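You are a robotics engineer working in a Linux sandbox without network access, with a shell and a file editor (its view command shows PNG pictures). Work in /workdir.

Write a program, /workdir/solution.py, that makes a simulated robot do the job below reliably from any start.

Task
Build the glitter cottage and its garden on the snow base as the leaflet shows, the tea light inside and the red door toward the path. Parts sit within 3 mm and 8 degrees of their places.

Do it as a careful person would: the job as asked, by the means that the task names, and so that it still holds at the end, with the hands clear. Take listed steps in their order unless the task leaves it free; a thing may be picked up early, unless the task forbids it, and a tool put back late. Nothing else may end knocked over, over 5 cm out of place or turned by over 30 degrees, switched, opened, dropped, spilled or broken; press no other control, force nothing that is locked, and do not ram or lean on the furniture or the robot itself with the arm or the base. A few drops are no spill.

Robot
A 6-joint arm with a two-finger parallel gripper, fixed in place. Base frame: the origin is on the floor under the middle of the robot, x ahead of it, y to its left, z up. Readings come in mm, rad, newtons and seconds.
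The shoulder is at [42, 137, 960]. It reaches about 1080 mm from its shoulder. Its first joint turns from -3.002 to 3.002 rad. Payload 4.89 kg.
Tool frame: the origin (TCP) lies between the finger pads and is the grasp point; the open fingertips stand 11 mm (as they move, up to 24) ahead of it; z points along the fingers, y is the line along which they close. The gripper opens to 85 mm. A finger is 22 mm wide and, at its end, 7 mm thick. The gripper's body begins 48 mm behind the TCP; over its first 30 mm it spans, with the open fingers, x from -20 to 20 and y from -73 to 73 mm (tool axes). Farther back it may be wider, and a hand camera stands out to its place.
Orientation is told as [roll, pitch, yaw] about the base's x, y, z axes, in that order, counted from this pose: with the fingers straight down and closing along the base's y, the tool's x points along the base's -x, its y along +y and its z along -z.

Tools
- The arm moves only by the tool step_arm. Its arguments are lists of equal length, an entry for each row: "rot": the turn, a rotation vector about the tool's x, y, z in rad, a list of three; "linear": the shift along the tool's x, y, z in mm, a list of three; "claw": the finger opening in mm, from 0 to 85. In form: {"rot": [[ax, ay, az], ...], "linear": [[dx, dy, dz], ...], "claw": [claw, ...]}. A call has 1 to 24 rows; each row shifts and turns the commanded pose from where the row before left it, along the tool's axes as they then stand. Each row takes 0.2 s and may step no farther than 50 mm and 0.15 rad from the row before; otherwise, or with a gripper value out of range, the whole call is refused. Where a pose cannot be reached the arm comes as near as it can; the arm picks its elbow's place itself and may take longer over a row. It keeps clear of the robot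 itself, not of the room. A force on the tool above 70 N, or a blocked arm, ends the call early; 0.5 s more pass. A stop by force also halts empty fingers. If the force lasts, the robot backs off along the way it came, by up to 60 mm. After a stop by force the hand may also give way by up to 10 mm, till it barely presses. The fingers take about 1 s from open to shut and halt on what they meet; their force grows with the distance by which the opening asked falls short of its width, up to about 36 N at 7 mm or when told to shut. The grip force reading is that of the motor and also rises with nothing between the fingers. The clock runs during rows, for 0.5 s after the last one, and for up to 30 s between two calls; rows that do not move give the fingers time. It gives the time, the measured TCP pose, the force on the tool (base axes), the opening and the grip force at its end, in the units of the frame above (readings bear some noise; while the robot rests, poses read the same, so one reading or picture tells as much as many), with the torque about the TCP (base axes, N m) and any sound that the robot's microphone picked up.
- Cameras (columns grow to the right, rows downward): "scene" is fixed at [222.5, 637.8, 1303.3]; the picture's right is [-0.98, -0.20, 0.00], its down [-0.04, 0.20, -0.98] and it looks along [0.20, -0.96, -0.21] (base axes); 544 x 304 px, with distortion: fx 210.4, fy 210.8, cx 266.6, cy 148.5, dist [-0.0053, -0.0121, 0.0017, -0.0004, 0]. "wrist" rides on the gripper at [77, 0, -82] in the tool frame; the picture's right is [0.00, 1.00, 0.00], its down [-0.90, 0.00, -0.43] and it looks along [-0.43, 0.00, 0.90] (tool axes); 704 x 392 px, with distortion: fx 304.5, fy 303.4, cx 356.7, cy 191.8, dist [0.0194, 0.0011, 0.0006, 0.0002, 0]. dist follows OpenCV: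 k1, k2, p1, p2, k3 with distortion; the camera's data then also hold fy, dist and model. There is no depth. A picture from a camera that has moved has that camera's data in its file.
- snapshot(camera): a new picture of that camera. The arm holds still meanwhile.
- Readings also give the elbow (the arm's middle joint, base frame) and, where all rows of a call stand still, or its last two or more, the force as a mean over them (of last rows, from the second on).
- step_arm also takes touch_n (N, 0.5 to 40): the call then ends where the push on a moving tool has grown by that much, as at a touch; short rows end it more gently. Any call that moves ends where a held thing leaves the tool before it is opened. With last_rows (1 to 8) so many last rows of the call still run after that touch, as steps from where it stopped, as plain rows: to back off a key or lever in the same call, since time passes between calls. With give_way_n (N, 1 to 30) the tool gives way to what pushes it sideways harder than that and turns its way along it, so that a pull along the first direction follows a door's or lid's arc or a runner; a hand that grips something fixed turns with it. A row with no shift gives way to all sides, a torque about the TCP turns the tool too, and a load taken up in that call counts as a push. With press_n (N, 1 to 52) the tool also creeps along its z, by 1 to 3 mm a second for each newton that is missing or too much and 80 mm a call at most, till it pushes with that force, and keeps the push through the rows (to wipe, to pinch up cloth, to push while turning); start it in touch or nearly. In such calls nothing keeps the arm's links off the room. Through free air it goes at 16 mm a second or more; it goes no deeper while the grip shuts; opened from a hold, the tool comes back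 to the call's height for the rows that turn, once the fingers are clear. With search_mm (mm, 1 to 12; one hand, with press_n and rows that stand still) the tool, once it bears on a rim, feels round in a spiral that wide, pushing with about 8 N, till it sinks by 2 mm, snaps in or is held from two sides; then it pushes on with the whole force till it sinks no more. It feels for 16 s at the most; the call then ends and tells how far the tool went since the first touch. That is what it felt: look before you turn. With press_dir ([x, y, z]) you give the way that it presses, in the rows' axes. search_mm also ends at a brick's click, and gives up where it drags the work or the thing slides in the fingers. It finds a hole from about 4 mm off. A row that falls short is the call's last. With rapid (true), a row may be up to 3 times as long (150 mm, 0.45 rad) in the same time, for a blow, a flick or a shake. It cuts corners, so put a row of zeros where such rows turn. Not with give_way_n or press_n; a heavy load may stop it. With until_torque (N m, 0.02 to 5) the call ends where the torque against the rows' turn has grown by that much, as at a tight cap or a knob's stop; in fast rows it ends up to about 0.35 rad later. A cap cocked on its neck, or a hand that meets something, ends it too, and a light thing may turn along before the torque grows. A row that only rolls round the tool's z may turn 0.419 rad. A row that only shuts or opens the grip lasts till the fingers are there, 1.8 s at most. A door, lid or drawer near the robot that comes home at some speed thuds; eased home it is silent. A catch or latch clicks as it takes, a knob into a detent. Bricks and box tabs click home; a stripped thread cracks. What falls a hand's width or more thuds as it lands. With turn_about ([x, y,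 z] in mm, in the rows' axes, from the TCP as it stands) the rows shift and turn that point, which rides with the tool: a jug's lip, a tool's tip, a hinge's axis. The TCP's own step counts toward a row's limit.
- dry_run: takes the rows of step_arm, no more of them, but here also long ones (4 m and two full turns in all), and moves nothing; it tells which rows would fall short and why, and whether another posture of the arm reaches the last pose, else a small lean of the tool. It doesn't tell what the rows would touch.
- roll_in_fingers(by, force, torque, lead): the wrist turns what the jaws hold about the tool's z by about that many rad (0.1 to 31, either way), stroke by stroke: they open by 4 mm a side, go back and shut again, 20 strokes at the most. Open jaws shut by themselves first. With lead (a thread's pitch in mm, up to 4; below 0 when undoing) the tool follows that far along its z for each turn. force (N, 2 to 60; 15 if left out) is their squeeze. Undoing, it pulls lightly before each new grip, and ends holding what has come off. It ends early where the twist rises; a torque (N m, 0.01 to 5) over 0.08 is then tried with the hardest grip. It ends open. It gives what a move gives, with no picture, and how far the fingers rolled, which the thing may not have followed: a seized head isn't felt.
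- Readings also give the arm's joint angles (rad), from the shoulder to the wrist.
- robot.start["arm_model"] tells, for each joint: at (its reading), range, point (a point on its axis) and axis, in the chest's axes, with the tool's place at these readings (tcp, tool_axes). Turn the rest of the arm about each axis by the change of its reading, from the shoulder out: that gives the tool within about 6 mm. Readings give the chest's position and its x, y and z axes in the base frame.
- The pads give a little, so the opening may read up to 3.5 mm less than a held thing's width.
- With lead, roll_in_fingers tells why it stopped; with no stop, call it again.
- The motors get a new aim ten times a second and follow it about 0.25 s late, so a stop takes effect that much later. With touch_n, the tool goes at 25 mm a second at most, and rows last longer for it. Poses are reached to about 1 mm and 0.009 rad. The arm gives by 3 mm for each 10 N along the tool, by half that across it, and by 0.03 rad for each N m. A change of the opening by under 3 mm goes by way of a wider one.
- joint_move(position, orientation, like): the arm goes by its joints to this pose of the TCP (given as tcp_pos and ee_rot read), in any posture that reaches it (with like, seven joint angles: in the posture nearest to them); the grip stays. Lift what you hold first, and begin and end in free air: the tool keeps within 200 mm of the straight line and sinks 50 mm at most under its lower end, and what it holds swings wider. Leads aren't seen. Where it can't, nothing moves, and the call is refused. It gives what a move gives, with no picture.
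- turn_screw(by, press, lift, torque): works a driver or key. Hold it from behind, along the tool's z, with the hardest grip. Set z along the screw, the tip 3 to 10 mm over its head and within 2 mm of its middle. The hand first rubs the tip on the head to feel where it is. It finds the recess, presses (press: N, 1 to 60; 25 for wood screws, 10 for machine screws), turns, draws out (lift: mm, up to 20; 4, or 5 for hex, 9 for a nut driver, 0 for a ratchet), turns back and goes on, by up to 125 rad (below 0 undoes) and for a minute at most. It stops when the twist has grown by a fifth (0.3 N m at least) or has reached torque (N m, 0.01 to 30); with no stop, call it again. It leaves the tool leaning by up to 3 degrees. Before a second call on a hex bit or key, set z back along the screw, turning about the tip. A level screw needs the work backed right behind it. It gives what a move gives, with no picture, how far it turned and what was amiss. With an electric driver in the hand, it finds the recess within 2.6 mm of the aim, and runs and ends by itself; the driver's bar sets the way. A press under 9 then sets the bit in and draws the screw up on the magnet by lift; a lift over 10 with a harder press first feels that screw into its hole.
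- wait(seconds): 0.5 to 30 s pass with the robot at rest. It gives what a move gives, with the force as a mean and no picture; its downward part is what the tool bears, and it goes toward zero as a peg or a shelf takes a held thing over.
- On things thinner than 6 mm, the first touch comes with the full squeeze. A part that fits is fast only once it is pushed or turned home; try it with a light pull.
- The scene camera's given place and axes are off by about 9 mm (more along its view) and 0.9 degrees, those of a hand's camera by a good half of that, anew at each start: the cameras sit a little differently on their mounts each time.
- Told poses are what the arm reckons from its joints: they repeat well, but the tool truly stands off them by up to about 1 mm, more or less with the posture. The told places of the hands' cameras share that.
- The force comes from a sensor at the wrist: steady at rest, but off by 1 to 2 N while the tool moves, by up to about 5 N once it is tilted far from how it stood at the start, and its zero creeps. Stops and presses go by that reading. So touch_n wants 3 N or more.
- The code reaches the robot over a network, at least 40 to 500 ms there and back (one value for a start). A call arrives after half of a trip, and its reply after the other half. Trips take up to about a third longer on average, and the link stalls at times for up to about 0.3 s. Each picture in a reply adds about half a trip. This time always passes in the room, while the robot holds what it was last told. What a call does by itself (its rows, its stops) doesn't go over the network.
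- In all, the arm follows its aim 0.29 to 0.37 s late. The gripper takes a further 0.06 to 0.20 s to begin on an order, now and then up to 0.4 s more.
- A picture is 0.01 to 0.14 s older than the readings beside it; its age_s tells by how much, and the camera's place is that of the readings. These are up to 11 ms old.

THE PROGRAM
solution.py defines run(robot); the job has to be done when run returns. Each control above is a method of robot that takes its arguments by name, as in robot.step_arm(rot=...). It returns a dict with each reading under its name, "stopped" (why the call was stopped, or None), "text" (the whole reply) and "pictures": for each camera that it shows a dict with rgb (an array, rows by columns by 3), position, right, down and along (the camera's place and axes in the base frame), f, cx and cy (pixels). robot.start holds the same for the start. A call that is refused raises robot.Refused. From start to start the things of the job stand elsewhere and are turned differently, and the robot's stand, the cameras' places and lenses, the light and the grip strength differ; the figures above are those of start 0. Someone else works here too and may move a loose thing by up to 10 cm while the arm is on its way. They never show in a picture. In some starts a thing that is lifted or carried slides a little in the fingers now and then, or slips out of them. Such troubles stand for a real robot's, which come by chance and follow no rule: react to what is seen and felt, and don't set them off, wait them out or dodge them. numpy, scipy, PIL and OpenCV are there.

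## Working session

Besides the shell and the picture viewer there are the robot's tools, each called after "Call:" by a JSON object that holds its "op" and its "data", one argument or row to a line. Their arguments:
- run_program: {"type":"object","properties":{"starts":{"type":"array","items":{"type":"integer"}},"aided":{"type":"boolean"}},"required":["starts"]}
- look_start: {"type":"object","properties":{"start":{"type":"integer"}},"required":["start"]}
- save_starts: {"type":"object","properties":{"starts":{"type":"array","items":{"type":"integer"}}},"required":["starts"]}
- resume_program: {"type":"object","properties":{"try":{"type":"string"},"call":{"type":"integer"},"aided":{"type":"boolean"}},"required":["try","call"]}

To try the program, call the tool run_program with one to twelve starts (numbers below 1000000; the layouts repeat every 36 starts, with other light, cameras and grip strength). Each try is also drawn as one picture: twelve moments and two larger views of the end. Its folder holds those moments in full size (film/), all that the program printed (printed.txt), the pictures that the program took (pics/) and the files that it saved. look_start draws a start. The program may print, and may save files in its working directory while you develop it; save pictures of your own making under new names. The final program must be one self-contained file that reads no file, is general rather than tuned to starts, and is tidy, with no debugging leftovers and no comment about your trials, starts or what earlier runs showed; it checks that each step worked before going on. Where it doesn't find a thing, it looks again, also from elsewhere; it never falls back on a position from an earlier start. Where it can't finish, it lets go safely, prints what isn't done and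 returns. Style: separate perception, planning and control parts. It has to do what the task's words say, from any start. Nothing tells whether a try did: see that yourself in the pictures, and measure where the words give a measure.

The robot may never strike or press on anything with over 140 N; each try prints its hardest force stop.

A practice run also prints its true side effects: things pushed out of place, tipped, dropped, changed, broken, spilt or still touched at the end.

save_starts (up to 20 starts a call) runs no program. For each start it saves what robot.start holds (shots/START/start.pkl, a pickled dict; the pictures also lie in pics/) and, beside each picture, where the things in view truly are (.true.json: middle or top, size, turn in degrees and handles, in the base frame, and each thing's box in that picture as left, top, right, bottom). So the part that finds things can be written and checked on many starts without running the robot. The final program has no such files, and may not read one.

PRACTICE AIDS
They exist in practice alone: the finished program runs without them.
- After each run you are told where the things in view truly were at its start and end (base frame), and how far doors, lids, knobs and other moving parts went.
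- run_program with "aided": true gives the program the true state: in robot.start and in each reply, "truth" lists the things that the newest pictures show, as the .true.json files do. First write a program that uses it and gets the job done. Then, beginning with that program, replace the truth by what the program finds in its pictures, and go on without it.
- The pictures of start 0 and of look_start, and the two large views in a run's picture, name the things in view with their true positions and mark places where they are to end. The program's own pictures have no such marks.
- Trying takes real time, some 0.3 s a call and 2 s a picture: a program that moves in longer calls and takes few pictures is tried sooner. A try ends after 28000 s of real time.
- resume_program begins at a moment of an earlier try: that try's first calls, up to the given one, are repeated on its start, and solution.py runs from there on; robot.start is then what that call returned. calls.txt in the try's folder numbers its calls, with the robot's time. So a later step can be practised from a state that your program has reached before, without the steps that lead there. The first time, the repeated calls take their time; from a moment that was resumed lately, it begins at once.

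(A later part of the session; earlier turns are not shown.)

```bash
cd /workdir; cat src/10_kit.py
```

```text
# =============================================================================
# Shapes of the kit and of the hand
# =============================================================================

class Piece:
    """A convex piece of one colour. Only the outlines of crisp pieces are measured."""

    def __init__(self, points, colour, crisp=True):
        hull = ConvexHull(points)
        _, first, face = np.unique(hull.equations.round(4), axis=0, return_index=True, return_inverse=True)
        self.planes, self.corners = hull.equations[first], hull.points[hull.vertices]
        self.triangles, self.normals = hull.points[hull.simplices], hull.equations[:, :3]
        self.colour, self.crisp = colour, crisp
        self.edges = [(*hull.points[np.delete(simplex, k)], face[i], face[j])
                      for i, simplex in enumerate(hull.simplices)
                      for k, j in enumerate(hull.neighbors[i]) if i < j and face[i] != face[j]]


def block(xs, ys, zs, colour, crisp=True):
    return Piece(list(itertools.product(xs, ys, zs)), colour, crisp)


def panel(outline, ys, colour, crisp=True):
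    """An outline of (x, z) points, thickened along y."""
    return Piece([(x, y, z) for x, z in outline for y in ys], colour, crisp)


def slab(outline, zs, colour, crisp=True):
    """An outline of (x, y) points, thickened along z."""
    return Piece([(x, y, z) for x, y in outline for z in zs], colour, crisp)


def oval(x, y, a, b=None, count=28):
    angles = (np.arange(count) + 0.5) * 2 * np.pi / count
    swell = 2 / (1 + np.cos(np.pi / count))
    return np.c_[x + swell * a * np.cos(angles), y + swell * (b or a) * np.sin(angles)]


def turned(profile, colour, crisp=True, count=28):
    """A round piece from its (radius, z) profile."""
    return Piece([(x, y, z) for radius, z in profile for x, y in oval(0, 0, radius, count=count)], colour, crisp)


def ball(radius, height, colour, crisp=True):
    angles = np.linspace(-1.35, 1.35, 8)
    return turned(zip(radius * np.cos(angles), height + radius * np.sin(angles)), colour, crisp, count=16)


class Solid:
    """A rigid thing made of convex pieces, with samples along its edges and on its skin."""

    SKIN_POINTS = 2000

    def __init__(self, pieces, spacing=2.0):
        self.pieces = pieces
        self.colours = np.array([piece.colour for piece in pieces])
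        self.planes = np.vstack([piece.planes for piece in pieces])
        self.first = np.cumsum([0] + [len(piece.planes) for piece in pieces])[:-1]
        self.corners = np.vstack([piece.corners for piece in pieces])
        self.low, self.high = self.corners.min(0), self.corners.max(0)
        self.centre = (self.low + self.high) / 2
        self.radius = norm(self.corners - self.centre).max()
        self.spacing = spacing

    @cached_property
    def rims(self):
        """Samples of the edges: point, direction, two faces, piece, length, and whether both faces lie bare."""
        rows = []
        for index, piece in enumerate(self.pieces):
            for a, b, *faces in piece.edges if piece.crisp else ():
                length = norm(b - a)
                count = max(1, round(length / self.spacing))
                rows += [(a + (b - a) * (i + 0.5) / count, (b - a) / length, self.first[index] + np.array(faces),
                          index, length / count) for i in range(count) if length > 0.3]
        columns = [np.array(column) for column in zip(*rows)]
        normals = self.planes[columns[2], :3]
        inward = unit(normals[:, ::-1] - normals * (normals[:, 0] * normals[:, 1]).sum(1)[:, None, None])
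        bare = self.distance(columns[0][:, None] + 0.1 * normals - 0.2 * inward) > 0.01
        return [column[bare.any(1)] for column in columns + [bare.all(1)]]

    @cached_property
    def areas(self):
        triangles = np.vstack([piece.triangles for piece in self.pieces])
        return triangles, norm(np.cross(triangles[:, 1] - triangles[:, 0], triangles[:, 2] - triangles[:, 0])) / 2

    @property
    def skin_area(self):
        """The area that each point of the skin stands for."""
        return self.areas[1].sum() / self.SKIN_POINTS

    @cached_property
    def skin(self):
        """Points spread evenly over the outer surface, with their normals and colours."""
        triangles, areas = self.areas
        normals = np.vstack([piece.normals for piece in self.pieces])
        colours = np.repeat(self.colours, [len(piece.normals) for piece in self.pieces])
        steps = np.arange(self.SKIN_POINTS) + 0.5
        which = np.searchsorted(np.cumsum(areas), steps * self.skin_area)
        a, b = np.sqrt(steps * 0.754878 % 1), steps * 0.569840 % 1
        points = np.einsum("nk,nkj->nj", np.c_[1 - a, a * (1 - b), a * b], triangles[which])
        outside = self.distance(points + 0.05 * normals[which]) > 0.04
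        return points[outside], normals[which][outside], colours[which][outside]

    @cached_property
    def probes(self):
        """Points a few mm apart on the edges, to test for collisions."""
        points = np.vstack([np.linspace(a, b, int(norm(b - a) / 4) + 2) for piece in self.pieces
                            for a, b, *_ in piece.edges])
        return points[np.unique(np.round(points / np.clip(self.radius / 14, 3, 10)), axis=0, return_index=True)[1]]

    @cached_property
    def outline(self):
        """The corners of a plate's outline, in its middle plane."""
        corners = np.unique(np.vstack([piece.corners * [1, 0, 1] for piece in self.pieces if piece.crisp]).round(2), axis=0)
        ring = np.array([heading(angle + 0.1)[[0, 2, 1]] for angle in turns(12)])
        cover = (self.distance(corners[:, None] + 0.3 * ring) < 0).mean(1)
        return corners[(abs(cover - 0.5) > 0.05) & (cover < 1)]

    def distance(self, points):
        """How far points lie outside the solid, at least."""
        heights = points @ self.planes[:, :3].T + self.planes[:, 3]
        return np.maximum.reduceat(heights, self.first, axis=-1).min(-1)

    def cast(self, origin, rays):
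        """How far each unit ray goes to meet the solid (inf for a miss), and which piece it meets."""
        depth, piece = np.full(len(rays), np.inf), np.zeros(len(rays), int)
        near = norm(np.cross(rays, self.centre - origin)) < self.radius
        if near.any():
            slope = rays[near] @ self.planes[:, :3].T + 1e-12
            reach = -(self.planes[:, :3] @ origin + self.planes[:, 3]) / slope
            enter = np.maximum.reduceat(np.where(slope < 0, reach, -np.inf), self.first, axis=1)
            leave = np.minimum.reduceat(np.where(slope > 0, reach, np.inf), self.first, axis=1)
            enter[(enter > leave) | (enter < 0)] = np.inf
            depth[near], piece[near] = enter.min(1), enter.argmin(1)
        return depth, piece


WIDE_OPEN = 85.0
PAD_WIDTH = 22.0
CAMERA_SLANT = 0.443
BASE_HEIGHT = 14.0
HOUSE_HEIGHT = 132.0
HOLE_DEPTH = 7.0
SLOT_DEPTH = 10.0
RACK_FLOOR = 5.0
RACK_GROOVE_DEPTH = 11.0
GROOVES = (-110, -66, -22, 22, 66, 110)
FACES = (-1.5, 1.5)
HOLES = ((0, 28, 18.4), (-85, 50, 9.9), (85, 50, 9.9), (-75, -22, 9.9), (80, -20, 12.9), (-30, -40, 7.9))
SLOTS = ((0, 58, 45.5), (0, -2, 45.5), (-58, -68, 35.5), (58, -68, 35.5))
STONES = ((3, -15), (-3, -29), (3, -43), (-3, -57), (3, -71))


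def base_shape():
    """The snow base; its frame lies in its top, with the path toward -y."""
    outline = np.vstack([oval(x, y, 10, count=16) for x in (-100, 100) for y in (-70, 70)])
    film = (0, 0.02)
    return Solid([slab(outline, (-0.02, 0), "white"), slab(outline, (-BASE_HEIGHT, -0.02), "shade", False)]
                 + [slab(oval(*hole), film, "socket") for hole in HOLES]
                 + [block((x - half, x + half), (y - 1.68, y + 1.68), film, "socket") for x, y, half in SLOTS]
                 + [slab(oval(x, y, 8.1, 5.8, count=12), film, "stone") for x, y in STONES], spacing=3.0)


def rack_shape():
    rails = [block((-50, 50), (y + side * 2.1, y + side * 8.9), (RACK_FLOOR, RACK_FLOOR + RACK_GROOVE_DEPTH), "wood")
             for y in GROOVES for side in (-1, 1)]
    return Solid([block((-50, 50), (-125, 125), (0, RACK_FLOOR), "wood")] + rails, spacing=4.0)


def leaflet_shape():
    """The leaning leaflet with its prop; its frame lies in the middle of its foot, and it leans toward +x."""
    sheet = Piece([(x + depth, y, z) for x, z in ((0, 3), (149, 263.5)) for y in (-210, 210) for depth in (0, 1.5)], "paper")
    prop = Piece([(x, y, z) for x, z in ((6, 0), (193, 0), (153, 258)) for y in (-209, 209)], "shade", False)
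    return Solid([sheet, prop], spacing=6.0)


def window(half, height):
    return block((-half, half), (-1.55, 1.55), (height - half, height + half), "pane", False)


def gable_shape(feature):
    def eave(x):
        return x, 100 - abs(x) * 0.748

    horns = [panel([(side * 36.9, 36), (side * 45, 36), eave(side * 45), eave(side * 38.3), (side * 36.9, 68.5)],
                   FACES, "blue") for side in (-1, 1)]
    middle = panel([(-33.1, 36), (33.1, 36), (33.1, 71), eave(32), eave(0), eave(-32), (-33.1, 71)], FACES, "blue")
    return Solid([block((-45, 45), FACES, (0, 36), "blue"), middle, window(7.5, 73), feature] + horns)


def wall_shape():
    legs = [block(xs, FACES, (0, 26.5), "pink") for xs in ((-40, -31.9), (-28.1, 28.1), (31.9, 40))]
    return Solid([block((-40, 40), FACES, (26.5, 58), "pink"), window(11, 32)] + legs)


def fence_shape():
    pickets = [panel([(x - 4.5, 19), (x + 4.5, 19), (x + 4.5, 31), (x, 36), (x - 4.5, 31)], FACES, "ivory")
               for x in np.linspace(-30.5, 30.5, 6)]
    return Solid([block((-35, 35), FACES, (0, 19), "ivory")] + pickets, spacing=1.5)


def roof_shape():
    slopes = [panel([(side * 55, 0), (side * 55, 3.6), (0, 44.8), (0, 41)], (-46, 46), "white") for side in (-1, 1)]
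    gloom = panel([(-52, 0), (52, 0), (0, 39)], (-43, 43), "shade", False)
    return Solid(slopes + [gloom, block((-9, 9), (-9, 9), (38, 67.3), "red"),
                           block((-9.1, 9.1), (-9.1, 9.1), (67.3, 68.9), "white")], spacing=3.0)


def foot(radius, height, colour):
    return turned([(radius - 0.6, 0), (radius, 1), (radius, height)], colour, count=36)


def light_shape():
    return Solid([foot(17.9, 16.6, "ivory"), turned([(2.9, 16.6), (4.7, 23), (0.5, 34.5)], "amber", count=12)])


def tree_shape(colour):
    crown = turned([(11.1, 12), (12.9, 15), (12.8, 25), (9.6, 38), (5.8, 52), (1.7, 66)], colour, count=12)
    return Solid([foot(9.5, 12, "wood"), crown])


def lantern_shape():
    return Solid([foot(7.5, 12.3, "black"), turned([(2.1, 12.3), (2.1, 46)], "black", count=12),
                  turned([(5.5, 46), (6.1, 58)], "amber", count=16),
                  turned([(7, 58), (0.5, 64.3)], "black", count=16)])


def snowman_shape():
    """The nose points along -y."""
    nose = Piece([(x, -9, 37 + z) for x, z in oval(0, 0, 1.8, count=6)] + [(0, -15.5, 37)], "carrot", False)
    return Solid([foot(12.5, 10.5, "snow"), ball(13.7, 19.7, "snow"), ball(10, 37.5, "snow"),
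                  turned([(10, 28.5), (10, 31.5)], "red", False, 16), nose,
                  turned([(10, 43.7), (10, 45.2)], "black", count=16),
                  turned([(6, 45.2), (6, 54)], "black", count=16)])


def fingertip_lead(opening):
    """How far the fingertips stand ahead of the TCP."""
    return 24.3 - 57 * (1 - np.sqrt(1 - (opening / 114 - 0.1) ** 2))


@lru_cache(maxsize=None)
def fingers_shape(opening):
    """Both fingers with their links, in the tool frame."""
    inner, tip = opening / 2, fingertip_lead(opening)
    knuckle_y, knuckle_z = 55 + opening * 0.09, -63 - opening * 0.28
    outlines = [(PAD_WIDTH / 2, [(inner, tip), (inner + 7.5, tip), (inner + 9, tip - 38), (inner, tip - 38)]),
                (14, [(inner + 2, tip - 36), (inner + 13, tip - 28), (inner + 31, tip - 47), (inner + 28, tip - 57),
                      (inner + 2, tip - 49)]),
                (14, [(inner + 20, tip - 52), (inner + 31, tip - 47), (knuckle_y + 7, knuckle_z),
                      (knuckle_y, knuckle_z - 7), (knuckle_y - 6, knuckle_z)]),
                (20, [(inner + 2, tip - 42), (inner + 13, tip - 40), (20, -80), (7, -77)])]
    return Solid([Piece([(x, side * y, z) for y, z in outline for x in (-half, half)], "hand", False)
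                  for half, outline in outlines for side in (-1, 1)])


@lru_cache(maxsize=None)
def hand_shape(opening, shut=None):
    """The gripper with its camera, in the tool frame; with shut, also the pads once they have closed to that."""
    pads = fingers_shape(shut).pieces[:2] if shut else []
    return Solid(fingers_shape(opening).pieces + pads + [
        turned([(38, -150), (38, -82)], "hand", count=12), block((-30, 30), (-38, 38), (-82, -62), "hand"),
        block((60, 102), (-22, 22), (-120, -72), "hand"), block((30, 90), (-15, 15), (-148, -105), "hand"),
        block((-64, -30), (-24, 24), (-118, -68), "hand")])


# =============================================================================
# The parts, their grips and their seats
# =============================================================================

# How far a gripped part may sit off its place between the pads: along and around the tool's axes.
BY_FACES = (0.6, 0.6, 0.4, 0.003, 0.01, 0.004)
BY_ROUND = (0.6, 0.7, 0.35, 0.012, 0.008, 0.008)
BY_CORNERS = (0.8, 0.7, 0.6, 0.03, 0.04, 0.06)


@dataclass(frozen=True, eq=False)
class Grip:
    """The hand's pose in a thing's frame, the point between the pads, and the thing's width there."""
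    pose: np.ndarray
    middle: np.ndarray
    width: float
    cost: float = 0.0
    slack: float = 13.0
    precise: bool = False
    edgewise: bool = False
    play: tuple = BY_FACES

    @property
    def ajar(self):
        """The opening at which the fingers pass over the thing."""
        return min(WIDE_OPEN, round(self.width + self.slack))

    def spun(self, yaw):
        return replace(self, pose=upright(0, 0, 0, yaw) @ self.pose, middle=turn(UP * yaw) @ self.middle)


def pinch(middle, width, rotation, bite, slide=0.0, **traits):
    """A grip whose pads reach past its middle by bite, and lie off it by slide along their breadth."""
    middle = np.array(middle, float)
    position = middle - rotation[:, 2] * (fingertip_lead(width) - bite) + rotation[:, 0] * slide
    return Grip(frame(position, rotation), middle, width, **traits)


def pitched_grips(width, holds, precise_up_to, farthest, step=10, cost=0.0, play=BY_ROUND):
    """Grips that close along y, for each hold (x, z, bite, slide) and pitch; the first hold is the best."""
    return [pinch((x, 0, z), width, hand_rotation(0, pitch), bite, slide * np.sign(pitch),
                  cost=cost + 1.5 * abs(pitch) + 2 * np.clip(-pitch, 0, 0.35) + 0.5 * (index > 0), play=play,
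                  precise=index == 0 and precise_up_to is not None and abs(pitch) < np.radians(precise_up_to + 1))
            for index, (x, z, bite, slide) in enumerate(holds)
            for pitch in np.radians(np.arange(-farthest, farthest + 1, step))]


def face_grips(middle, corner):
    """Grips on a plate's faces: at the middle of its top, at its upper corners, and from below at its lower ones."""
    x, z = corner
    below = pitched_grips(3, [(x, 9, 7, 0), (-x, 9, 7, 0)], None, 180, step=15, play=BY_FACES)
    return (pitched_grips(3, [middle, (x, z, 8, 0), (-x, z, 8, 0)], 40, 90, play=BY_FACES)
            + [grip for grip in below if grip.pose[0, 2] * grip.middle[0] < 1 and grip.pose[2, 2] > -0.6])


def edge_grips(first, second, inward, leans=(0, 20, 35, 45, 55), cost=1.0, depth=2.4, flush=False):
    """Grips on a plate that lies flat, between two points (x, z) of its rim; the fingers lean to point inward.

    The pads reach below its upper face by depth. They are centred on the points, or if flush, end at them.
    """
    first, second, inward = (np.array([x, 0, z], float) for x, z in (first, second, inward))
    middle, across, grips = (first + second) / 2, unit(second - first), []
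    for face, lean, closing in itertools.product((-1, 1), np.radians(leans), (across, -across)):
        down = np.array([0, face, 0])
        along = down * np.cos(lean) + inward * np.sin(lean)
        rotation = np.array([np.cross(closing, along), closing, along]).T
        inner = min((depth - flush * FACES[1]) / max(np.tan(lean), 1e-6), PAD_WIDTH * np.cos(lean))
        lowest = middle + (depth - FACES[1]) * down - inward * (inner if flush else (inner - depth * np.tan(lean)) / 2)
        slide = PAD_WIDTH / 2 * np.sign(rotation[:, 0] @ inward)
        grip = pinch(lowest, norm(second - first), rotation, 0, slide, cost=cost + lean, edgewise=True, play=BY_CORNERS)
        grips.append(replace(grip, middle=middle - 6 * flush * inward))
    return grips


@dataclass(frozen=True, eq=False)
class Kind:
    name: str
    solid: Solid
    grips: list
    sides: int = 36     # in how many turns about the part's z each grip can be taken
    alike: int = 36     # in how many turns the part looks the same
    bristly: bool = False   # its outline is too rough to measure small slides by

    @property
    def flat(self):
        return self.sides == 2

    @property
    def round(self):
        return self.sides > 4

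    def admits(self, grip):
        """Whether the open hand clears the part, and the pads close on nothing but their hold."""
        hand, probes = hand_shape(grip.ajar), apply(inverse(grip.pose), self.solid.probes)
        return (min(hand.distance(probes).min(), self.solid.distance(apply(grip.pose, hand.corners)).min()) > 1.5
                and (grip.edgewise or fingers_shape(grip.width).distance(probes).min() > -0.8))

    @cached_property
    def rows(self):
        """For each grip, the cheapest first, its turns about z; those that the part does not admit cost inf."""
        rows = [[grip.spun(yaw) for yaw in turns(self.sides)] for grip in sorted(self.grips, key=lambda grip: grip.cost)]
        return [[grip if self.admits(grip) else replace(grip, cost=np.inf) for grip in row] for row in rows]


DOOR = block((-11, 11), (-3.5, -1.4), (10, 50), "red", False)
# A gable is too wide for the hand but between its foot and the tip of a horn, and there the pads must not slant at the tip.
HORN = (33, 0), (33, 71.3), (-1, 0)
GABLE_GRIPS = (face_grips((0, 84, 14, 0), (30, 60)) + edge_grips(*HORN, depth=10, flush=True)
               + edge_grips(*HORN, (0, 20), 2, 6, True) + edge_grips(*HORN, (0,), 3, flush=True))
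TREE_GRIPS = pitched_grips(25, [(0, 20, 6.5, 0), (0, 20, 4, 5)], 30, 130)

TEA_LIGHT = Kind("tea light", light_shape(), pitched_grips(36, [(0, 13.8, 2.6, 0), (0, 10.5, 3.5, -5)], 15, 130, step=5))
DOOR_GABLE = Kind("door gable", gable_shape(DOOR), GABLE_GRIPS, sides=2, alike=1)
WINDOW_GABLE = Kind("window gable", gable_shape(window(10, 42)), GABLE_GRIPS, sides=2, alike=2)
SIDE_WALL = Kind("side wall", wall_shape(), sides=2, alike=2, grips=(
    face_grips((0, 48, 10, 0), (28, 46))
    + edge_grips((-40, 44), (40, 44), (0, -1)) + edge_grips((20, 0), (20, 58), (-1, 0), cost=1.5)
    + edge_grips((-40, 16), (40, 16), (0, 1), (0, 20, 35), 2.5) + edge_grips((-14, 0), (-14, 58), (-1, 0), (20, 35), 2.5)
    + edge_grips((-40, 20), (40, 20), (0, -1), (20, 35), 2.5) + edge_grips((-40, 44), (40, 44), (0, 1), (20, 35), 2.5)))
FENCE = Kind("fence", fence_shape(), sides=2, alike=2, grips=(
    face_grips((0, 26, 10, 0), (24, 24))
    + edge_grips((-35, 26), (35, 26), (0, -1)) + edge_grips((18.3, 0), (18.3, 36), (-1, 0), cost=2)
    + edge_grips((-35, 12), (35, 12), (0, 1), (0, 20, 35), 2.5) + edge_grips((-18.3, 0), (-18.3, 36), (-1, 0), (20, 35), 2.5)
    + edge_grips((-35, 12), (35, 12), (0, -1), (20, 35), 2.5) + edge_grips((-35, 26), (35, 26), (0, 1), (20, 35), 2.5)))
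ROOF = Kind("roof", roof_shape(), sides=4, alike=2, grips=(
    pitched_grips(18, [(0, 58, 9, 0), (0, 60, 6, 0)], 60, 110, play=BY_FACES)
    + [grip.spun(np.pi / 4) for grip in pitched_grips(25.5, [(0, 59, 7, 0)], 50, 60, cost=2, play=BY_CORNERS)]))
GREEN_TREE = Kind("green tree", tree_shape("fir"), TREE_GRIPS, bristly=True)
CREAM_TREE = Kind("cream tree", tree_shape("straw"), TREE_GRIPS, bristly=True)
LANTERN = Kind("lantern", lantern_shape(), (
    pitched_grips(13, [(0, 55, 8, 0), (0, 54, 3.5, 7)], 30, 130) + pitched_grips(15, [(0, 7, 3, 4)], None, 150, cost=1)))
SNOWMAN = Kind("snowman", snowman_shape(), pitched_grips(27, [(0, 19.7, 6.5, 0), (0, 19.7, 4, 5)], 30, 130), alike=1)

RACK_GRIPS = [pinch((0, GROOVES[0], 12), 17.8, hand_rotation(yaw), 4.5) for yaw in turns(2)]
# One finger goes into an empty socket, the other over the edge.
BASE_GRIPS = [pinch(middle, width, hand_rotation(yaw + flip), 5, slack=7) for flip in turns(2)
              for middle, width, yaw in (((98.4, -20, 0), 23.3, np.pi / 2), ((0, 61.4, 0), 37.2, 0))]


@dataclass(frozen=True, eq=False)
class Seat:
    """Where a part ends, in the base's frame, and how far it travels down in its guides to get there."""
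    kind: Kind
    pose: np.ndarray
    depth: float


def socket(kind, place):
    depth = SLOT_DEPTH if kind.flat else HOLE_DEPTH
    return Seat(kind, upright(*place[:2], -depth), depth)


LEAFLET_ORDER = (
    socket(TEA_LIGHT, HOLES[0]), socket(WINDOW_GABLE, SLOTS[0]), socket(DOOR_GABLE, SLOTS[1]),
    Seat(SIDE_WALL, upright(-35, 28, 0, np.pi / 2), 39), Seat(SIDE_WALL, upright(35, 28, 0, np.pi / 2), 39),
    Seat(ROOF, upright(0, 28, 49), 14),
    socket(GREEN_TREE, HOLES[1]), socket(GREEN_TREE, HOLES[2]), socket(CREAM_TREE, HOLES[3]),
    socket(LANTERN, HOLES[5]), socket(SNOWMAN, HOLES[4]), socket(FENCE, SLOTS[2]), socket(FENCE, SLOTS[3]))
```

```bash
cd /workdir; cat src/60_task.py
```

```text
@dataclass(eq=False)
class Place:
    """A pose at which a part can be taken or let go."""
    pose: np.ndarray
    alike: int = 1          # in how many turns about its own z the part may be put here
    depth: float = 0.0      # how far it goes down in guides
    holder: Thing = None
    seat: Seat = None
    after: "Place" = None   # where it tips to when let go
    cost: float = 0.0
    strains: dict = field(default_factory=dict)


@dataclass
class Transfer:
    """A part, how it is gripped, and the place and the pose that it is taken to."""
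    part: Part
    grip: Grip
    place: Place
    goal: np.ndarray
    cost: float


def overhead(solid, pose, grip):
    """How far above a grip the fingertips are clear of the thing."""
    return max(45.0, apply(pose, solid.corners)[:, 2].max() - apply(pose, grip.middle)[2] + 17)


def resting(solid, rotation, spot):
    """The pose with this rotation in which a solid's middle is over a spot and its lowest corner as high."""
    corners = solid.corners @ rotation.T
    return frame(spot - np.r_[(rotation @ solid.centre)[:2], corners[:, 2].min()], rotation)


def tipped(solid, pose):
    """The pose to which a tilted solid rocks back about its lowest corner."""
    corners, axis = apply(pose, solid.corners), pose[:3, abs(pose[2, :3]).argmax()]
    pivot = corners[corners[:, 2] < corners[:, 2].min() + 0.3].mean(0)
    return frame(pivot, swing(axis * np.sign(axis[2]), UP)) @ frame(-pivot) @ pose


class Errand:
    """Plans the transfers of one part among given obstacles."""

    def __init__(self, motion, part, obstacles, spare=5.0):
        self.motion, self.scene, self.spare = motion, motion.scene, spare
        self.part, self.kind, self.obstacles = part, part.kind, obstacles

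    def strain(self, place, row):
        """What each grip of a row costs at a place."""
        grip = row[0]
        if grip not in place.strains:
            top = max(overhead(self.kind.solid, place.pose, grip), place.depth + 30)
            place.strains[grip] = self.motion.strain([place.pose @ turn.pose for turn in row], hand_shape(
                grip.ajar, round(grip.width)), (0, 20, top), self.obstacles, self.spare)
        return place.strains[grip]

    def along(self, row, taking, place):
        """The cheapest transfer to a place by a grip of this row, each of which costs so much to take."""
        steps = np.arange(0, len(row), len(row) // place.alike)
        costs = taking[:, None] + self.strain(place, row)[(np.arange(len(row))[:, None] + steps) % len(row)]
        index, step = np.unravel_index(costs.argmin(), costs.shape)
        goal = spun(place.pose, turns(len(row))[steps[step]])
        return Transfer(self.part, row[index], place, goal, costs.min() + place.cost)

    def between(self, source, place):
        """The cheapest transfer from one place to another, or None."""
        best, ceiling = None, np.inf
        for row in self.kind.rows:
            costs = np.array([grip.cost + 2 * self.part.tried_grips.count(grip) for grip in row], float)
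            if costs.min() + place.cost + 0.7 < ceiling and (row[0].precise or not place.seat):
                costs += self.strain(source, row)
                if np.isfinite(costs).any():
                    transfer = self.along(row, costs, place)
                    if transfer.cost < ceiling:
                        best, ceiling = transfer, transfer.cost
        return best

    def seat_place(self, seat):
        base = self.scene.base
        return Place(base.pose @ seat.pose, self.kind.alike, seat.depth, base, seat)

    def spots(self, avoid=(), count=8):
        """Roomy spots that the arm reaches with ease, the best first, each with a cost. A plate may also lie on the base."""
        table, base = self.scene.table, self.scene.base
        spots = np.array([table.point(*shares) for shares in itertools.product(np.linspace(-1, 1, 27), np.linspace(-1, 1, 37))])
        on_base = (abs(apply(inverse(base.pose), spots)[:, :2]) < base.solid.high[:2] - 28).all(1) & (self.kind.flat and not avoid)
        spots[on_base, 2] = base.pose[2, 3]
        room = np.min([thing.solid.distance(apply(inverse(thing.pose), spots + UP * rise)) - 50 * (thing in avoid)
                       + 1000 * (on_base & (thing is base)) for thing in self.obstacles + list(avoid) for rise in (6, 22)], axis=0)
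        room = np.minimum(room, table.margin(spots) - (10 if self.kind.flat else 35)) - 0.4 * norm(self.kind.solid.high - self.kind.solid.low)
        costs = np.where(room > 8, self.awkwardness(spots, room), np.inf) + norm(spots - self.part.centre) / 1500
        for _ in range(count):
            best = costs.argmin()
            if np.isfinite(costs[best]):
                yield spots[best], costs[best]
                costs[norm(spots - spots[best]) < 55] = np.inf

    def awkwardness(self, spots, room):
        """A cost for working at spots with so much room around them."""
        far = norm((spots - self.motion.kinematics.origin)[..., :2])
        return 25 / np.clip(room, 8, 80) + (np.maximum(far - 820, 0) + np.maximum(520 - far, 0)
                                            + np.maximum(170 - self.scene.table.wall_room(spots), 0)) / 100

    def stops(self, avoid=()):
        """Places on the way to a seat, in three tiers: upright, half way up, and lying as the part lies now."""
        kind, solid = self.kind, self.kind.solid
        spots, tiers = list(self.spots(avoid)), ([], [], [])
        if kind.flat:
            tiers[0].extend(self.grooves([0.05]))
            tiers[1].extend(self.grooves([0.18 - np.pi / 2, np.pi / 2 - 0.18]))
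        else:
            for spot, cost in spots:
                standing = Place(upright(*spot, yaw_of(self.scene.base.pose)), kind.sides, cost=cost)
                tiers[0].append(standing)
                tiers[1].extend(Place(resting(solid, turn(UP * yaw) @ turn([0, 0.5, 0]), spot), kind.sides,
                                      after=standing, cost=cost) for yaw in turns(8) if kind in (TEA_LIGHT, ROOF))
        level = self.part.pose[:3, :3]
        if kind.flat or kind.round and abs(level[2, 2]) > 0.7:
            axis = level[:, 1 if kind.flat else 2]
            level = swing(axis * np.sign(axis[2]), UP) @ level
        elif kind.round:
            level = swing(level[:, 2], unit(level[:, 2] * [1, 1, 0])) @ level
        if not self.part.standing:
            tiers[2].extend(Place(resting(solid, turn(UP * yaw) @ level, spot), cost=cost)
                            for spot, cost in spots[:4] for yaw in turns(8))
            tiers[2].extend(self.perches(level) if kind.solid.high[0] > WIDE_OPEN / 2 and kind.flat and not avoid else ())
        return tiers

    def grooves(self, rolls):
        """Yields places in the rack's free grooves, with the plate rolled in its plane; a corner that leads finds the groove."""
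        rack, solid = self.scene.rack, self.kind.solid
        others = [thing for thing in self.obstacles if thing is not rack]
        for groove, roll in itertools.product(GROOVES if rack.pose is not None else (), rolls):
            pose = resting(solid, turn([0, roll, 0]), np.array([0, groove, RACK_FLOOR]))
            foot = [x for x, _, z in apply(tipped(solid, pose), solid.corners) if z < RACK_FLOOR + 1]
            pose = rack.pose @ shifted(pose, [-(min(foot) + max(foot)) / 2, 0, 0])
            if self.part.at(raised(pose, 10)).gap(others, 10) > 6:
                yield Place(pose, 2, RACK_GROOVE_DEPTH, rack, after=Place(tipped(solid, pose)))

    def perches(self, level):
        """Yields places where a gable lies on the base with one side sticking out, so that the pads get well past its rim."""
        base, solid = self.scene.base, self.kind.solid
        others = [thing for thing in self.obstacles if thing is not base]
        for angle, share, flip in itertools.product(turns(4), (-0.9, 0, 0.9), turns(2)):
            spot = heading(angle) * (base.solid.high - 19) + share * heading(angle + np.pi / 2) * (base.solid.high - 50)
            yaw = yaw_of(base.pose) + angle + flip - yaw_of(level)
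            pose = resting(solid, turn(UP * yaw) @ level, apply(base.pose, spot))
            if self.part.at(pose).gap(others, 10) > 6:
                yield Place(pose)

    def direct(self, seat):
        """The transfer straight to the seat, or None."""
        return None if self.part.faceless else self.between(Place(self.part.rest), self.seat_place(seat))

    def staged(self, seat):
        """The first of several transfers that end at the seat, or None."""
        here, goal, tiers = Place(self.part.rest), self.seat_place(seat), self.stops()

        @lru_cache(maxsize=None)
        def leads_on(place, tier):
            return bool(self.between(place.after or place, goal)) or any(
                self.between(place.after or place, stop) and leads_on(stop, lower)
                for lower in range(tier) for stop in tiers[lower])

        for tier, stops in enumerate(tiers):
            for transfer in sorted(filter(None, (self.between(here, stop) for stop in stops)), key=lambda t: t.cost):
                if leads_on(transfer.place, tier):
                    return transfer
        return None

    def asides(self, avoid):
        """Yields transfers to other places, away from these things; the best first."""
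        here = Place(self.part.rest)
        for stops in self.stops(avoid):
            stops = [stop for stop in stops if norm((self.part.at(stop.pose).centre - self.part.centre)[:2]) > 30]
            yield from sorted(filter(None, (self.between(here, stop) for stop in stops)), key=lambda transfer: transfer.cost)

    def held(self, grip, seat=None):
        """A transfer of the part as it is held: to the seat if one is given, else to any stop; or None."""
        row = [grip.spun(yaw) for yaw in turns(self.kind.sides)]
        taking = np.where(np.arange(len(row)) == 0, 0, np.inf)
        anyhow = (Place(resting(self.kind.solid, turn(UP * yaw) @ self.part.pose[:3, :3], spot))
                  for spot, _ in self.spots() for yaw in turns(8))
        places = [self.seat_place(seat)] if seat else itertools.chain(*self.stops(), anyhow)
        return next((transfer for transfer in (self.along(row, taking, place) for place in places)
                     if np.isfinite(transfer.cost)), None)

    def shifts(self):
        """Level shifts that take the lying part freely to a less awkward place; the best first."""
        part, scene, table = self.part, self.scene, self.scene.table
        least_gaps = [min(part.gap([thing], 5), 3) - 1 for thing in self.obstacles]
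        least_margin = min(15, table.margin(part.corners).min())

        def is_free(shift):
            moved = part.at(shifted(part.pose, shift))
            return table.margin(moved.corners).min() >= least_margin and all(
                moved.gap([thing], 5) >= least for thing, least in zip(self.obstacles, least_gaps))

        def cost_at(shift):
            centre = part.centre + shift
            floor = scene.floor(centre[None])[0]
            lying = part.at(shifted(part.pose, shift + UP * (floor - part.corners[:, 2].min())))
            others = [thing for thing in self.obstacles if thing is not scene.base or floor != scene.base.pose[2, 3]]
            room = min(lying.gap(others, 60), table.margin(lying.corners).min() - 10)
            far = norm((centre - self.motion.kinematics.origin)[:2])
            return self.awkwardness(centre, room + 8) + (room < 1) + norm(shift) / 300 + max(far - 900, 0) / 20

        options = [shift for angle in turns(24) for shift in list(
            itertools.takewhile(is_free, np.outer(np.arange(8, 200, 8), heading(angle))))[1::2]]
        costs, present = np.array([cost_at(shift) for shift in options]), cost_at(0 * UP)
        return [options[index] for index in costs.argsort() if costs[index] < present - 0.3]

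    def push_by(self, shift):
        """How the shut fingers get behind the part, low enough to catch its rim, and push it by a shift; or None."""
        part, way, shape = self.part, unit(shift), hand_shape(0)
        skin = apply(part.pose, part.solid.skin[0])
        skin = skin[abs((skin - part.centre) @ np.cross(UP, way)) < 9]
        rim = skin[skin @ way < (skin @ way).min() + 5]
        behind = part.centre + way * ((rim - part.centre) @ way).min() - 5 * way
        outward = unit((behind - self.motion.kinematics.origin) * [1, 1, 0])
        floors = self.scene.floor(np.linspace(behind - 15 * way, behind + shift, 20))
        hands = []
        leans = [lean * outward for lean in (0, 0.25, 0.5)] + [0.6 * wall for wall in self.scene.table.to_walls]
        for lean, yaw in itertools.product(leans, turns(4) + np.arctan2(way[1], way[0])):
            rotation = turn(np.cross(lean, UP)) @ hand_rotation(yaw)
            tips = fingers_shape(0).corners @ rotation.T
            tips = tips[tips[:, 2] < tips[:, 2].min() + 13]
            offset = tips.mean(0) + way * ((tips - tips.mean(0)) @ way).max()
            height = max(floors.max() + 0.8, rim[:, 2].min() - 3)
            hands += [frame(np.r_[(behind - offset)[:2], height - tips[:, 2].min()], rotation)] * int(height < rim[:, 2].max() - 1.2)
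        if not hands:
            return None
        costs = 2 * np.array(hands)[:, 2, 2] + self.motion.strain(hands, shape, (0, 20, 50), self.obstacles + [part])
        for share in np.linspace(0.2, 1, 5) if np.isfinite(costs).any() else ():
            costs += self.motion.strain([shifted(hand, share * shift) for hand in hands], shape, (0, 30), self.obstacles) / 5
        if np.isinf(costs.min()) or not self.motion.has_exit(raised(hands[costs.argmin()], 50), 0):
            return None
        hand = inverse(part.pose) @ hands[costs.argmin()]
        return Push(part, Grip(hand, apply(hand, UP * fingertip_lead(0)), 0), shift)

    def push(self):
        return next(filter(None, map(self.push_by, self.shifts())), None)


@dataclass
class Push:
    """A part that lies where no grip gets at it, the shut hand behind it, and the shift that frees it."""
    part: Part
    grip: Grip
    shift: np.ndarray


@dataclass
class Slide:
    """The base or the rack, how it is gripped, and the pose that it is slid to."""
    thing: Thing
    grip: Grip
    goal: np.ndarray
    blockers: list


class Planner:
    """Chooses what to move next, and where to."""

    def __init__(self, motion):
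        self.motion, self.scene = motion, motion.scene

    def errand(self, part, *ignored, spare=5.0):
        return Errand(self.motion, part, self.scene.things(part, *ignored), spare)

    def direct(self, parts, seat):
        return min(filter(None, (self.errand(part).direct(seat) for part in parts)), key=lambda t: t.cost, default=None)

    def staged(self, parts, seat):
        return next(filter(None, (self.errand(part).staged(seat) for part in parts)), None)

    def unblocking(self, part, seat):
        """A transfer that takes a loose neighbour, or a plate in the rack, out of a part's way to its seat; or None."""
        scene = self.scene
        ends = [part, part.at(scene.base.pose @ seat.pose)]
        loose = [other for other in scene.parts if other.pose is not None and not other.home and other is not part]
        near = sorted(loose, key=lambda other: other.gap(ends, 250))[:4]
        plates = scene.riders(scene.rack) if part.kind.flat and not part.standing else []

        def is_free(gone, *newcomers):
            errand = Errand(self.motion, part, scene.things(part, *gone) + list(newcomers))
            return errand.direct(seat) or errand.staged(seat)

        def clearing(others, choice):
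            """The first of the transfers that set the others aside, if the part's way is free after the last."""
            transfers, newcomers = [], []
            for other in others:
                errand = Errand(self.motion, other, scene.things(*others[:len(transfers) + 1]) + newcomers)
                transfers += itertools.islice(errand.asides(ends), choice, choice + 1)
                if len(transfers) == len(newcomers):
                    return None
                newcomers.append(other.at(transfers[-1].goal))
            return transfers[0] if is_free(others, *newcomers) else None

        suspects = list(dict.fromkeys(near + plates))
        groups = [[other] for other in suspects] + [near[:count] for count in range(2, len(near) + 1)]
        transfers = (clearing(group, choice) for group in groups if is_free(group) for choice in range(4 if len(group) == 1 else 1))
        return next(filter(None, transfers), None) if suspects and is_free(suspects) else None

    def slide_to(self, thing, goal):
        """How the base or the rack is slid to a goal, once the loose parts in its way are gone; or None."""
        scene, riders = self.scene, self.scene.riders(thing)
        way = [thing.at(pose) for pose in line_of_poses(thing.pose, goal, 12, 0.08)]
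        others = scene.things(thing, *riders)
        blockers = [other for other in others if other.gap(way, 10) < min(6.0, other.gap([thing], 10) - 1)]
        if scene.table.margin(goal[:3, 3]) < 65 or any(not isinstance(part, Part) or part.holder for part in blockers):
            return None
        grips = BASE_GRIPS if thing is scene.base else RACK_GRIPS
        costs = np.zeros(len(grips))
        for pose in (thing.pose, goal):
            obstacles = scene.assembly(thing, pose)[1:] + [other for other in others if other not in blockers]
            costs += [self.motion.strain([pose @ grip.pose], hand_shape(grip.ajar), (0, 25, 50), obstacles)[0] for grip in grips]
        return Slide(thing, grips[costs.argmin()], goal, blockers) if np.isfinite(costs.min()) else None

    def slide_till(self, thing, home, wanted, distances, yaws, modest):
        """The slide that takes the base or the rack least far from home, so that wanted(its pose) holds; or None."""
        moves = [(distance + 150 * abs(yaw) + 200 * (distance > modest), distance, angle, yaw) for distance in distances
                 for angle in np.linspace(np.pi / 2, 3 * np.pi / 2, 9)[:9 if distance else 1] for yaw in yaws]
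        best, ceiling = None, np.inf
        for cost, distance, angle, yaw in sorted(moves):
            goal = spun(shifted(home, distance * heading(self.scene.table.yaw + angle)), yaw)
            slide = cost < ceiling and wanted(goal) and self.slide_to(thing, goal)
            if slide and cost + 50 * len(slide.blockers) < ceiling:
                best, ceiling = slide, cost + 50 * len(slide.blockers)
        return best

    def seats_in_reach(self, base_pose, spare):
        """Whether, with the base there, the hand gets to each seat once the seats before it are taken."""
        scene = self.scene
        seated = [Part(seat.kind.name, seat.kind.solid, base_pose @ seat.pose, seat.kind) for seat in LEAFLET_ORDER]
        for crowded, (index, seat) in itertools.product((False, True), enumerate(LEAFLET_ORDER)):
            obstacles = [scene.base.at(base_pose), scene.leaflet] + seated[:index] if crowded else []
            errand, place = Errand(self.motion, seated[index], obstacles, spare), Place(seated[index].pose, depth=seat.depth)
            if not any(np.isfinite(errand.strain(place, row)).any() for row in seat.kind.rows if row[0].precise):
                return False
        return True

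    def plates_in_reach(self, rack_pose, spare):
        """Whether, with the rack there, the plates that stand in it can go straight to their seats, each in its turn."""
        scene, rack = self.scene, self.scene.rack
        waiting = dict(zip(scene.riders(rack), scene.assembly(rack, rack_pose)[1:]))

        def in_reach(part, seat):
            others = [plate for other, plate in waiting.items() if other is not part]
            errand = Errand(self.motion, part, [scene.leaflet, rack.at(rack_pose)] + others, spare)
            return errand.between(Place(rack_pose @ inverse(rack.pose) @ part.rest), errand.seat_place(seat))

        for seat in filter(lambda seat: not scene.is_filled(seat), LEAFLET_ORDER):
            parts = [part for part in waiting if part.kind is seat.kind and part.standing]
            taken = next((part for part in parts if in_reach(part, seat)), None)
            if parts and not taken:
                return False
            waiting.pop(taken, None)
        return True

    def base_slide(self, home):
        """A slide that brings all seats within reach; None if they are, or if there is none."""
        base = self.scene.base
        if self.seats_in_reach(base.pose, 9):
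            return None
        return self.slide_till(base, home, lambda pose: self.seats_in_reach(pose, 13), (0, 15, 25, 35, 44, 60, 80),
                               np.radians((0, 7, -7, 14, -14, 21, -21)), modest=45)

    def rack_slide(self, home):
        """A slide that brings all plates within reach; None if they are, or if there is none."""
        rack = self.scene.rack
        if self.plates_in_reach(rack.pose, 5):
            return None
        return self.slide_till(rack, home, lambda pose: self.plates_in_reach(pose, 9), range(0, 150, 15),
                               np.radians((0, 8, -8, 16, -16, 25, -25)), modest=100)
```

```bash
cd /workdir; cat src/55_plan.py src/00_head.py
```

```text
class Motion:
    """Chooses viewpoints and ways that the arm can reach and that keep clear of everything."""

    AMPLE = 25.0
    FLAT_GAIN = 4.0     # the heights of the table, the base and the rack are so much surer than other places

    def __init__(self, kinematics, scene):
        self.kinematics, self.scene = kinematics, scene
        self.brush = 0.0    # by how much the hand's generous shape may overlap light things, when there is no other way

    def arm_spheres(self, poses):
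        """Centres of spheres of 50 mm radius that cover the wrist and the forearm."""
        links = self.kinematics.solve(poses)[2]
        centre, wrist, elbow, tool = links["centre"], links["wrist"], links["elbow"], poses[:, :3, 2]
        corner = centre - self.kinematics.wrist_link * links["link"]
        return np.stack([centre + 60 * tool, centre, centre - 25 * tool, (centre + corner) / 2, corner,
                         corner - 25 * links["link"], (corner + wrist) / 2, wrist, wrist - 8 * links["lateral"]]
                        + [wrist + share * (elbow - wrist) for share in (0.15, 0.3, 0.5, 0.75, 1)], 1)

    def room(self, poses, bodies, obstacles):
        """For each pose of the hand, how near the arm and the bodies on it (solid, pose in hand) come to anything."""
        poses = np.asarray(poses).reshape(-1, 4, 4)
        spheres = self.arm_spheres(poses)
        room = np.minimum(self.AMPLE, self.scene.table.wall_room(spheres).min(1) - 50)
        for thing in obstacles:
            near = norm(spheres - thing.centre) < thing.solid.radius + 50 + self.AMPLE
            if near.any():
                np.minimum.at(room, near.nonzero()[0], thing.solid.distance(apply(inverse(thing.pose), spheres[near])) - 50)
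        for solid, place in bodies:
            placed = poses @ place
            corners = solid.corners @ placed[:, :3, :3].transpose(0, 2, 1) + placed[:, None, :3, 3]
            room = np.minimum(room, self.scene.table.wall_room(corners).min(1))
            room = np.minimum(room, self.FLAT_GAIN * (corners[..., 2].min(1) - self.scene.table.height))
            low, high = corners.min(1) - self.AMPLE, corners.max(1) + self.AMPLE
            for thing in obstacles:
                probes, back = apply(thing.pose, thing.solid.probes), inverse(thing.pose)
                flat = thing.solid in (self.scene.base.solid, self.scene.rack.solid)
                near = (low < probes.max(0)).all(1) & (high > probes.min(0)).all(1) & (room > 0)
                for index in near.nonzero()[0]:
                    inside = probes[((probes > low[index]) & (probes < high[index])).all(1)]
                    gap = min(solid.distance(apply(inverse(placed[index]), inside)).min(initial=self.AMPLE),
                              thing.solid.distance(apply(back, corners[index])).min())
                    room[index] = min(room[index], self.FLAT_GAIN * gap if flat else gap + self.brush)
        return room

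    def bodies(self, opening, held=None):
        """The hand, and the held part as (part, its pose in the hand)."""
        return [(hand_shape(round(opening)), np.eye(4))] + ([(held[0].solid, held[1])] if held else [])

    def passable(self, poses, bodies, obstacles, margin):
        if not self.kinematics.reachable(poses, 3).all():
            return False
        turning = abs(np.diff(self.kinematics.solve(poses)[0], axis=0))
        return turning.max(initial=0) < 1 and (self.room(poses, bodies, obstacles) > margin).all()

    def exits(self, pose, bodies, obstacles, level):
        """Yields ways from a pose up to where the hand and its load are above a level."""
        lowest = min(apply(pose @ place, solid.corners)[:, 2].min() for solid, place in bodies)
        needed = max(0.0, level - lowest)
        margin = np.clip(self.room(pose, bodies, obstacles)[0] - 2, 0.5, 8)
        inward = unit((self.kinematics.origin - pose[:3, 3]) * [1, 1, 0])
        middle = unit((self.scene.table.point(-1.3, 0) - pose[:3, 3]) * [1, 1, 0])
        pulls = [0 * UP] + [way * length for length in (30, 70, 130, 220) for way in (inward, middle)]
        sidesteps = [length * heading(angle) for length in (0, 25, 60) for angle in turns(8 if length else 1)]
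        for extra, pull, margin in [*itertools.product((0, 70), pulls, [margin]), *itertools.product([0], sidesteps, (margin, 0))]:
            for share in (0.7, 0.35, 0.0) if pull.any() and needed else (0.0,):
                bend, end = raised(pose, share * needed), shifted(pose, UP * (needed + extra) + pull)
                step = min(20, 2 * margin + 8)
                way = [pose] + (line_of_poses(pose, bend, step) if share else []) + line_of_poses(bend, end, step)
                if self.passable(way[1:], bodies, obstacles, margin):
                    yield way
                    break

    def has_exit(self, pose, opening):
        return any(self.exits(pose, self.bodies(opening), self.scene.things(), self.scene.table.height + HOUSE_HEIGHT + 20))

    def crossings(self, start, goal, loaded):
        """Yields level ways between two poses; with a load also detours, and only such as stay over the table."""
        sweep = self.kinematics.sweep(start, goal, 30)
        if not loaded:
            yield sweep
            return
        table, side = self.scene.table, unit(np.cross(UP, goal[:3, 3] - start[:3, 3]))
        least = min(70, table.margin(np.array([start[:3, 3], goal[:3, 3]])).min() - 5)
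        for detour, way in itertools.product((0, 40, -40, 80, -80, 130, -130), (line_of_poses(start, goal, 30), sweep)):
            shares = np.linspace(0, 1, len(way) + 1)[1:]
            bulges = detour * np.minimum(1, 3 * np.minimum(shares, 1 - shares))
            corners = [start] + [shifted(pose, side * bulge) for pose, bulge in zip(way, bulges)]
            poses = [pose for a, b in zip(corners, corners[1:]) for pose in line_of_poses(a, b, 20, 0.13)]
            if table.margin(np.array(poses)[:, :3, 3]).min() > least:
                yield poses

    def route_above(self, level, start, goal, bodies, obstacles, tries, margin):
        """Poses that lead up from the start, across above a level, and down to the goal; or None."""
        outs, ins = (self.exits(pose, bodies, obstacles, level) for pose in (start, goal))
        ways_out, ways_in = [], []
        for _ in range(tries):
            ways_out += itertools.islice(outs, 1)
            ways_in += itertools.islice(ins, 1)
            pairs = [(out, back) for out in ways_out[-1:] for back in ways_in] + [
                (out, back) for out in ways_out[:-1] for back in ways_in[-1:]]
            for out, back in pairs:
                ends = self.room([out[-1], back[-1]], bodies, obstacles) - 2
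                for crossing in self.crossings(out[-1], back[-1], len(bodies) > 1):
                    away = norm(np.array(crossing)[:, None, :3, 3] - [out[-1][:3, 3], back[-1][:3, 3]])
                    if self.passable(crossing, bodies, obstacles, np.minimum(margin, (ends + away / 8).min(1))):
                        return out[1:] + out[-1:] + crossing + back[::-1]
        return None

    def route(self, start, goal, opening, held=None):
        """Poses that lead from start to goal: over the top of everything, or with a load as low as is safe; or None."""
        bodies, obstacles = self.bodies(opening, held), self.scene.things(*([held[0]] if held else []))
        top = self.scene.table.height + HOUSE_HEIGHT + 20
        if held:
            top = max([top - 70] + [part.corners[:, 2].max() + 20 for part in obstacles if isinstance(part, Part)])
        for level in [*np.arange(self.scene.table.height + 30, top - 10, 20)] * bool(held) + [top]:
            route = self.route_above(level, start, goal, bodies, obstacles, 14 if level == top else 1, 15)
            if route:
                return route
        return None

    def viewpoints(self, target, distances, tilts, mount, headroom):
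        """Reachable, clear poses of the empty hand from which the camera looks at a target."""
        poses, hand, table = [], hand_shape(WIDE_OPEN), self.scene.table
        for distance, tilt, azimuth, roll in itertools.product(distances, tilts, turns(12) + table.yaw, turns(8)):
            sight = heading(azimuth) * np.sin(tilt) - UP * np.cos(tilt)
            rotation = turn(sight * roll) @ hand_rotation(azimuth, tilt - CAMERA_SLANT)
            pose = frame(target - sight * distance - rotation @ mount[:3, 3], rotation)
            if rotation[2, 2] < -0.62 and apply(pose, hand.corners)[:, 2].min() > table.height + headroom:
                poses.append(pose)
        poses = np.reshape(poses, (-1, 4, 4))
        poses = poses[self.comfortable(poses, 15)]
        return poses[self.room(poses, self.bodies(WIDE_OPEN), self.scene.things()) >= self.AMPLE]

    def overlook(self, eye, target, mount):
        """The hand's pose with the camera at eye, or as near to it as the arm gets, looking at the target."""
        for _ in range(30):
            sight = target - eye
            yaw = self.scene.table.yaw + np.clip(wrap(np.arctan2(sight[1], sight[0]) - self.scene.table.yaw), -0.6, 0.6)
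            rotation = hand_rotation(yaw, np.arctan2(sight @ heading(yaw), -sight[2]) - CAMERA_SLANT)
            pose = frame(eye - rotation @ mount[:3, 3], rotation)
            if self.comfortable(pose, 15)[0]:
                break
            eye = eye + 15 * unit((self.kinematics.origin - eye) * [1, 1, 0.3])
        return pose

    def comfortable(self, poses, spare=5.0):
        """Whether poses are reached with something to spare in every joint."""
        joints = self.kinematics.solve(poses)[0]
        return self.kinematics.reachable(poses, spare) & (abs(joints[:, 5]) < 2.85) & (abs(joints[:, 4] - np.pi / 2) < 1.1)

    def strain(self, hands, shape, rises, obstacles, spare=5.0):
        """For poses of the hand, and the ways up from them: a cost for tight reach and room; inf where it fails."""
        hands = np.asarray(hands)
        lifted = [hands.copy() for _ in rises]
        cost = np.zeros(len(hands))
        for poses, rise in zip(lifted, rises):
            poses[:, :3, 3] += rise * way_up(hands)
            cost[~self.comfortable(poses, spare)] = np.inf
        for poses in lifted:
            live = np.isfinite(cost)
            if live.any():
                room = self.room(poses[live], [(shape, np.eye(4))], obstacles)
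                reach = self.kinematics.solve(poses[live])[1]
                cost[live] = np.maximum(cost[live], np.where(room > 2, 8 / np.maximum(room, 1) + 3 / reach, np.inf))
        return cost
"""Builds the glitter cottage and its garden on the snow base.

The file runs from the bottom up: geometry and the kit's measures, perception,
planning, control, and last the job itself. Lengths are in mm, angles in rad.
"""
import contextlib
import itertools
from dataclasses import dataclass, field, replace
from functools import cached_property, lru_cache

import cv2
import numpy as np
from scipy import ndimage
from scipy.optimize import least_squares
from scipy.spatial import ConvexHull
from scipy.spatial.transform import Rotation


# =============================================================================
# Geometry
# =============================================================================

UP = np.array([0.0, 0.0, 1.0])
FINGERS_DOWN = np.diag([-1.0, 1.0, -1.0])


class Trouble(Exception):
    """A step did not work out."""


class Surprise(Trouble):
    """Things are not where they were last seen."""


class Impasse(Trouble):
    """There is no plan for things as they were last seen."""


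def frame(position=(0, 0, 0), rotation=None):
    """A pose as a 4 x 4 matrix."""
    pose = np.eye(4)
    pose[:3, 3] = position
    if rotation is not None:
        pose[:3, :3] = rotation
    return pose


def turn(vector):
    return Rotation.from_rotvec(vector).as_matrix()


def turn_vector(rotation):
    return Rotation.from_matrix(rotation).as_rotvec()


def upright(x, y, z, yaw=0.0):
    return frame((x, y, z), turn(UP * yaw))


def nudge(six):
    """The pose made of a shift and a rotation vector."""
    return frame(six[:3], turn(six[3:]))


def as_six(pose):
    return np.r_[pose[:3, 3], turn_vector(pose[:3, :3])]


def inverse(pose):
    return np.linalg.inv(pose)


def apply(pose, points):
    return np.asarray(points, float) @ pose[:3, :3].T + pose[:3, 3]


def shifted(pose, shift):
    return frame(pose[:3, 3] + shift, pose[:3, :3])


def raised(pose, height):
    return shifted(pose, UP * height)


def spun(pose, yaw):
    """A pose turned about its own z."""
    return pose @ upright(0, 0, 0, yaw)


def turns(count, span=2 * np.pi):
    return np.arange(count) * span / count


def yaw_of(pose):
    return np.arctan2(pose[1, 0], pose[0, 0])


def lean_of(pose):
    return np.arccos(np.clip(pose[2, 2], -1, 1))


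def heading(angle):
    return np.array([np.cos(angle), np.sin(angle), 0.0])


def wrap(angle, period=2 * np.pi):
    return (angle + period / 2) % period - period / 2


def norm(vectors):
    return np.linalg.norm(vectors, axis=-1)


def unit(vectors):
    return vectors / np.maximum(norm(vectors), 1e-9)[..., None]


def swing(a, b):
    """The smallest rotation that takes the direction a to b."""
    axis = np.cross(a, b)
    return turn(unit(axis) * np.arctan2(norm(axis), np.dot(a, b)))


def gap_between(a, b):
    """Distance and angle between two poses."""
    return norm(a[:3, 3] - b[:3, 3]), norm(turn_vector(a[:3, :3].T @ b[:3, :3]))


def blend(a, b, share):
    rotation = a[:3, :3] @ turn(share * turn_vector(a[:3, :3].T @ b[:3, :3]))
    return frame(a[:3, 3] + share * (b[:3, 3] - a[:3, 3]), rotation)


def line_of_poses(a, b, step=40.0, turn_step=0.12):
    """Poses from just after a up to b, on a straight line."""
    distance, angle = gap_between(a, b)
    count = max(1, int(np.ceil(max(distance / step, angle / turn_step))))
    return [blend(a, b, (i + 1) / count) for i in range(count)]


def hand_rotation(yaw, pitch=0.0):
    """Fingers down, the camera looking toward yaw; pitch swings the fingers that way too."""
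    return turn(UP * yaw) @ turn([0, -pitch, 0]) @ FINGERS_DOWN


def way_up(hands):
    """The steepest way along which the pads slide off what is between them."""
    closing = hands[..., :3, 1]
    return unit(UP - closing * closing[..., 2:])


def told_pose(reply):
    return frame(reply["tcp_pos"], Rotation.from_euler("xyz", reply["ee_rot"]).as_matrix() @ FINGERS_DOWN)
```

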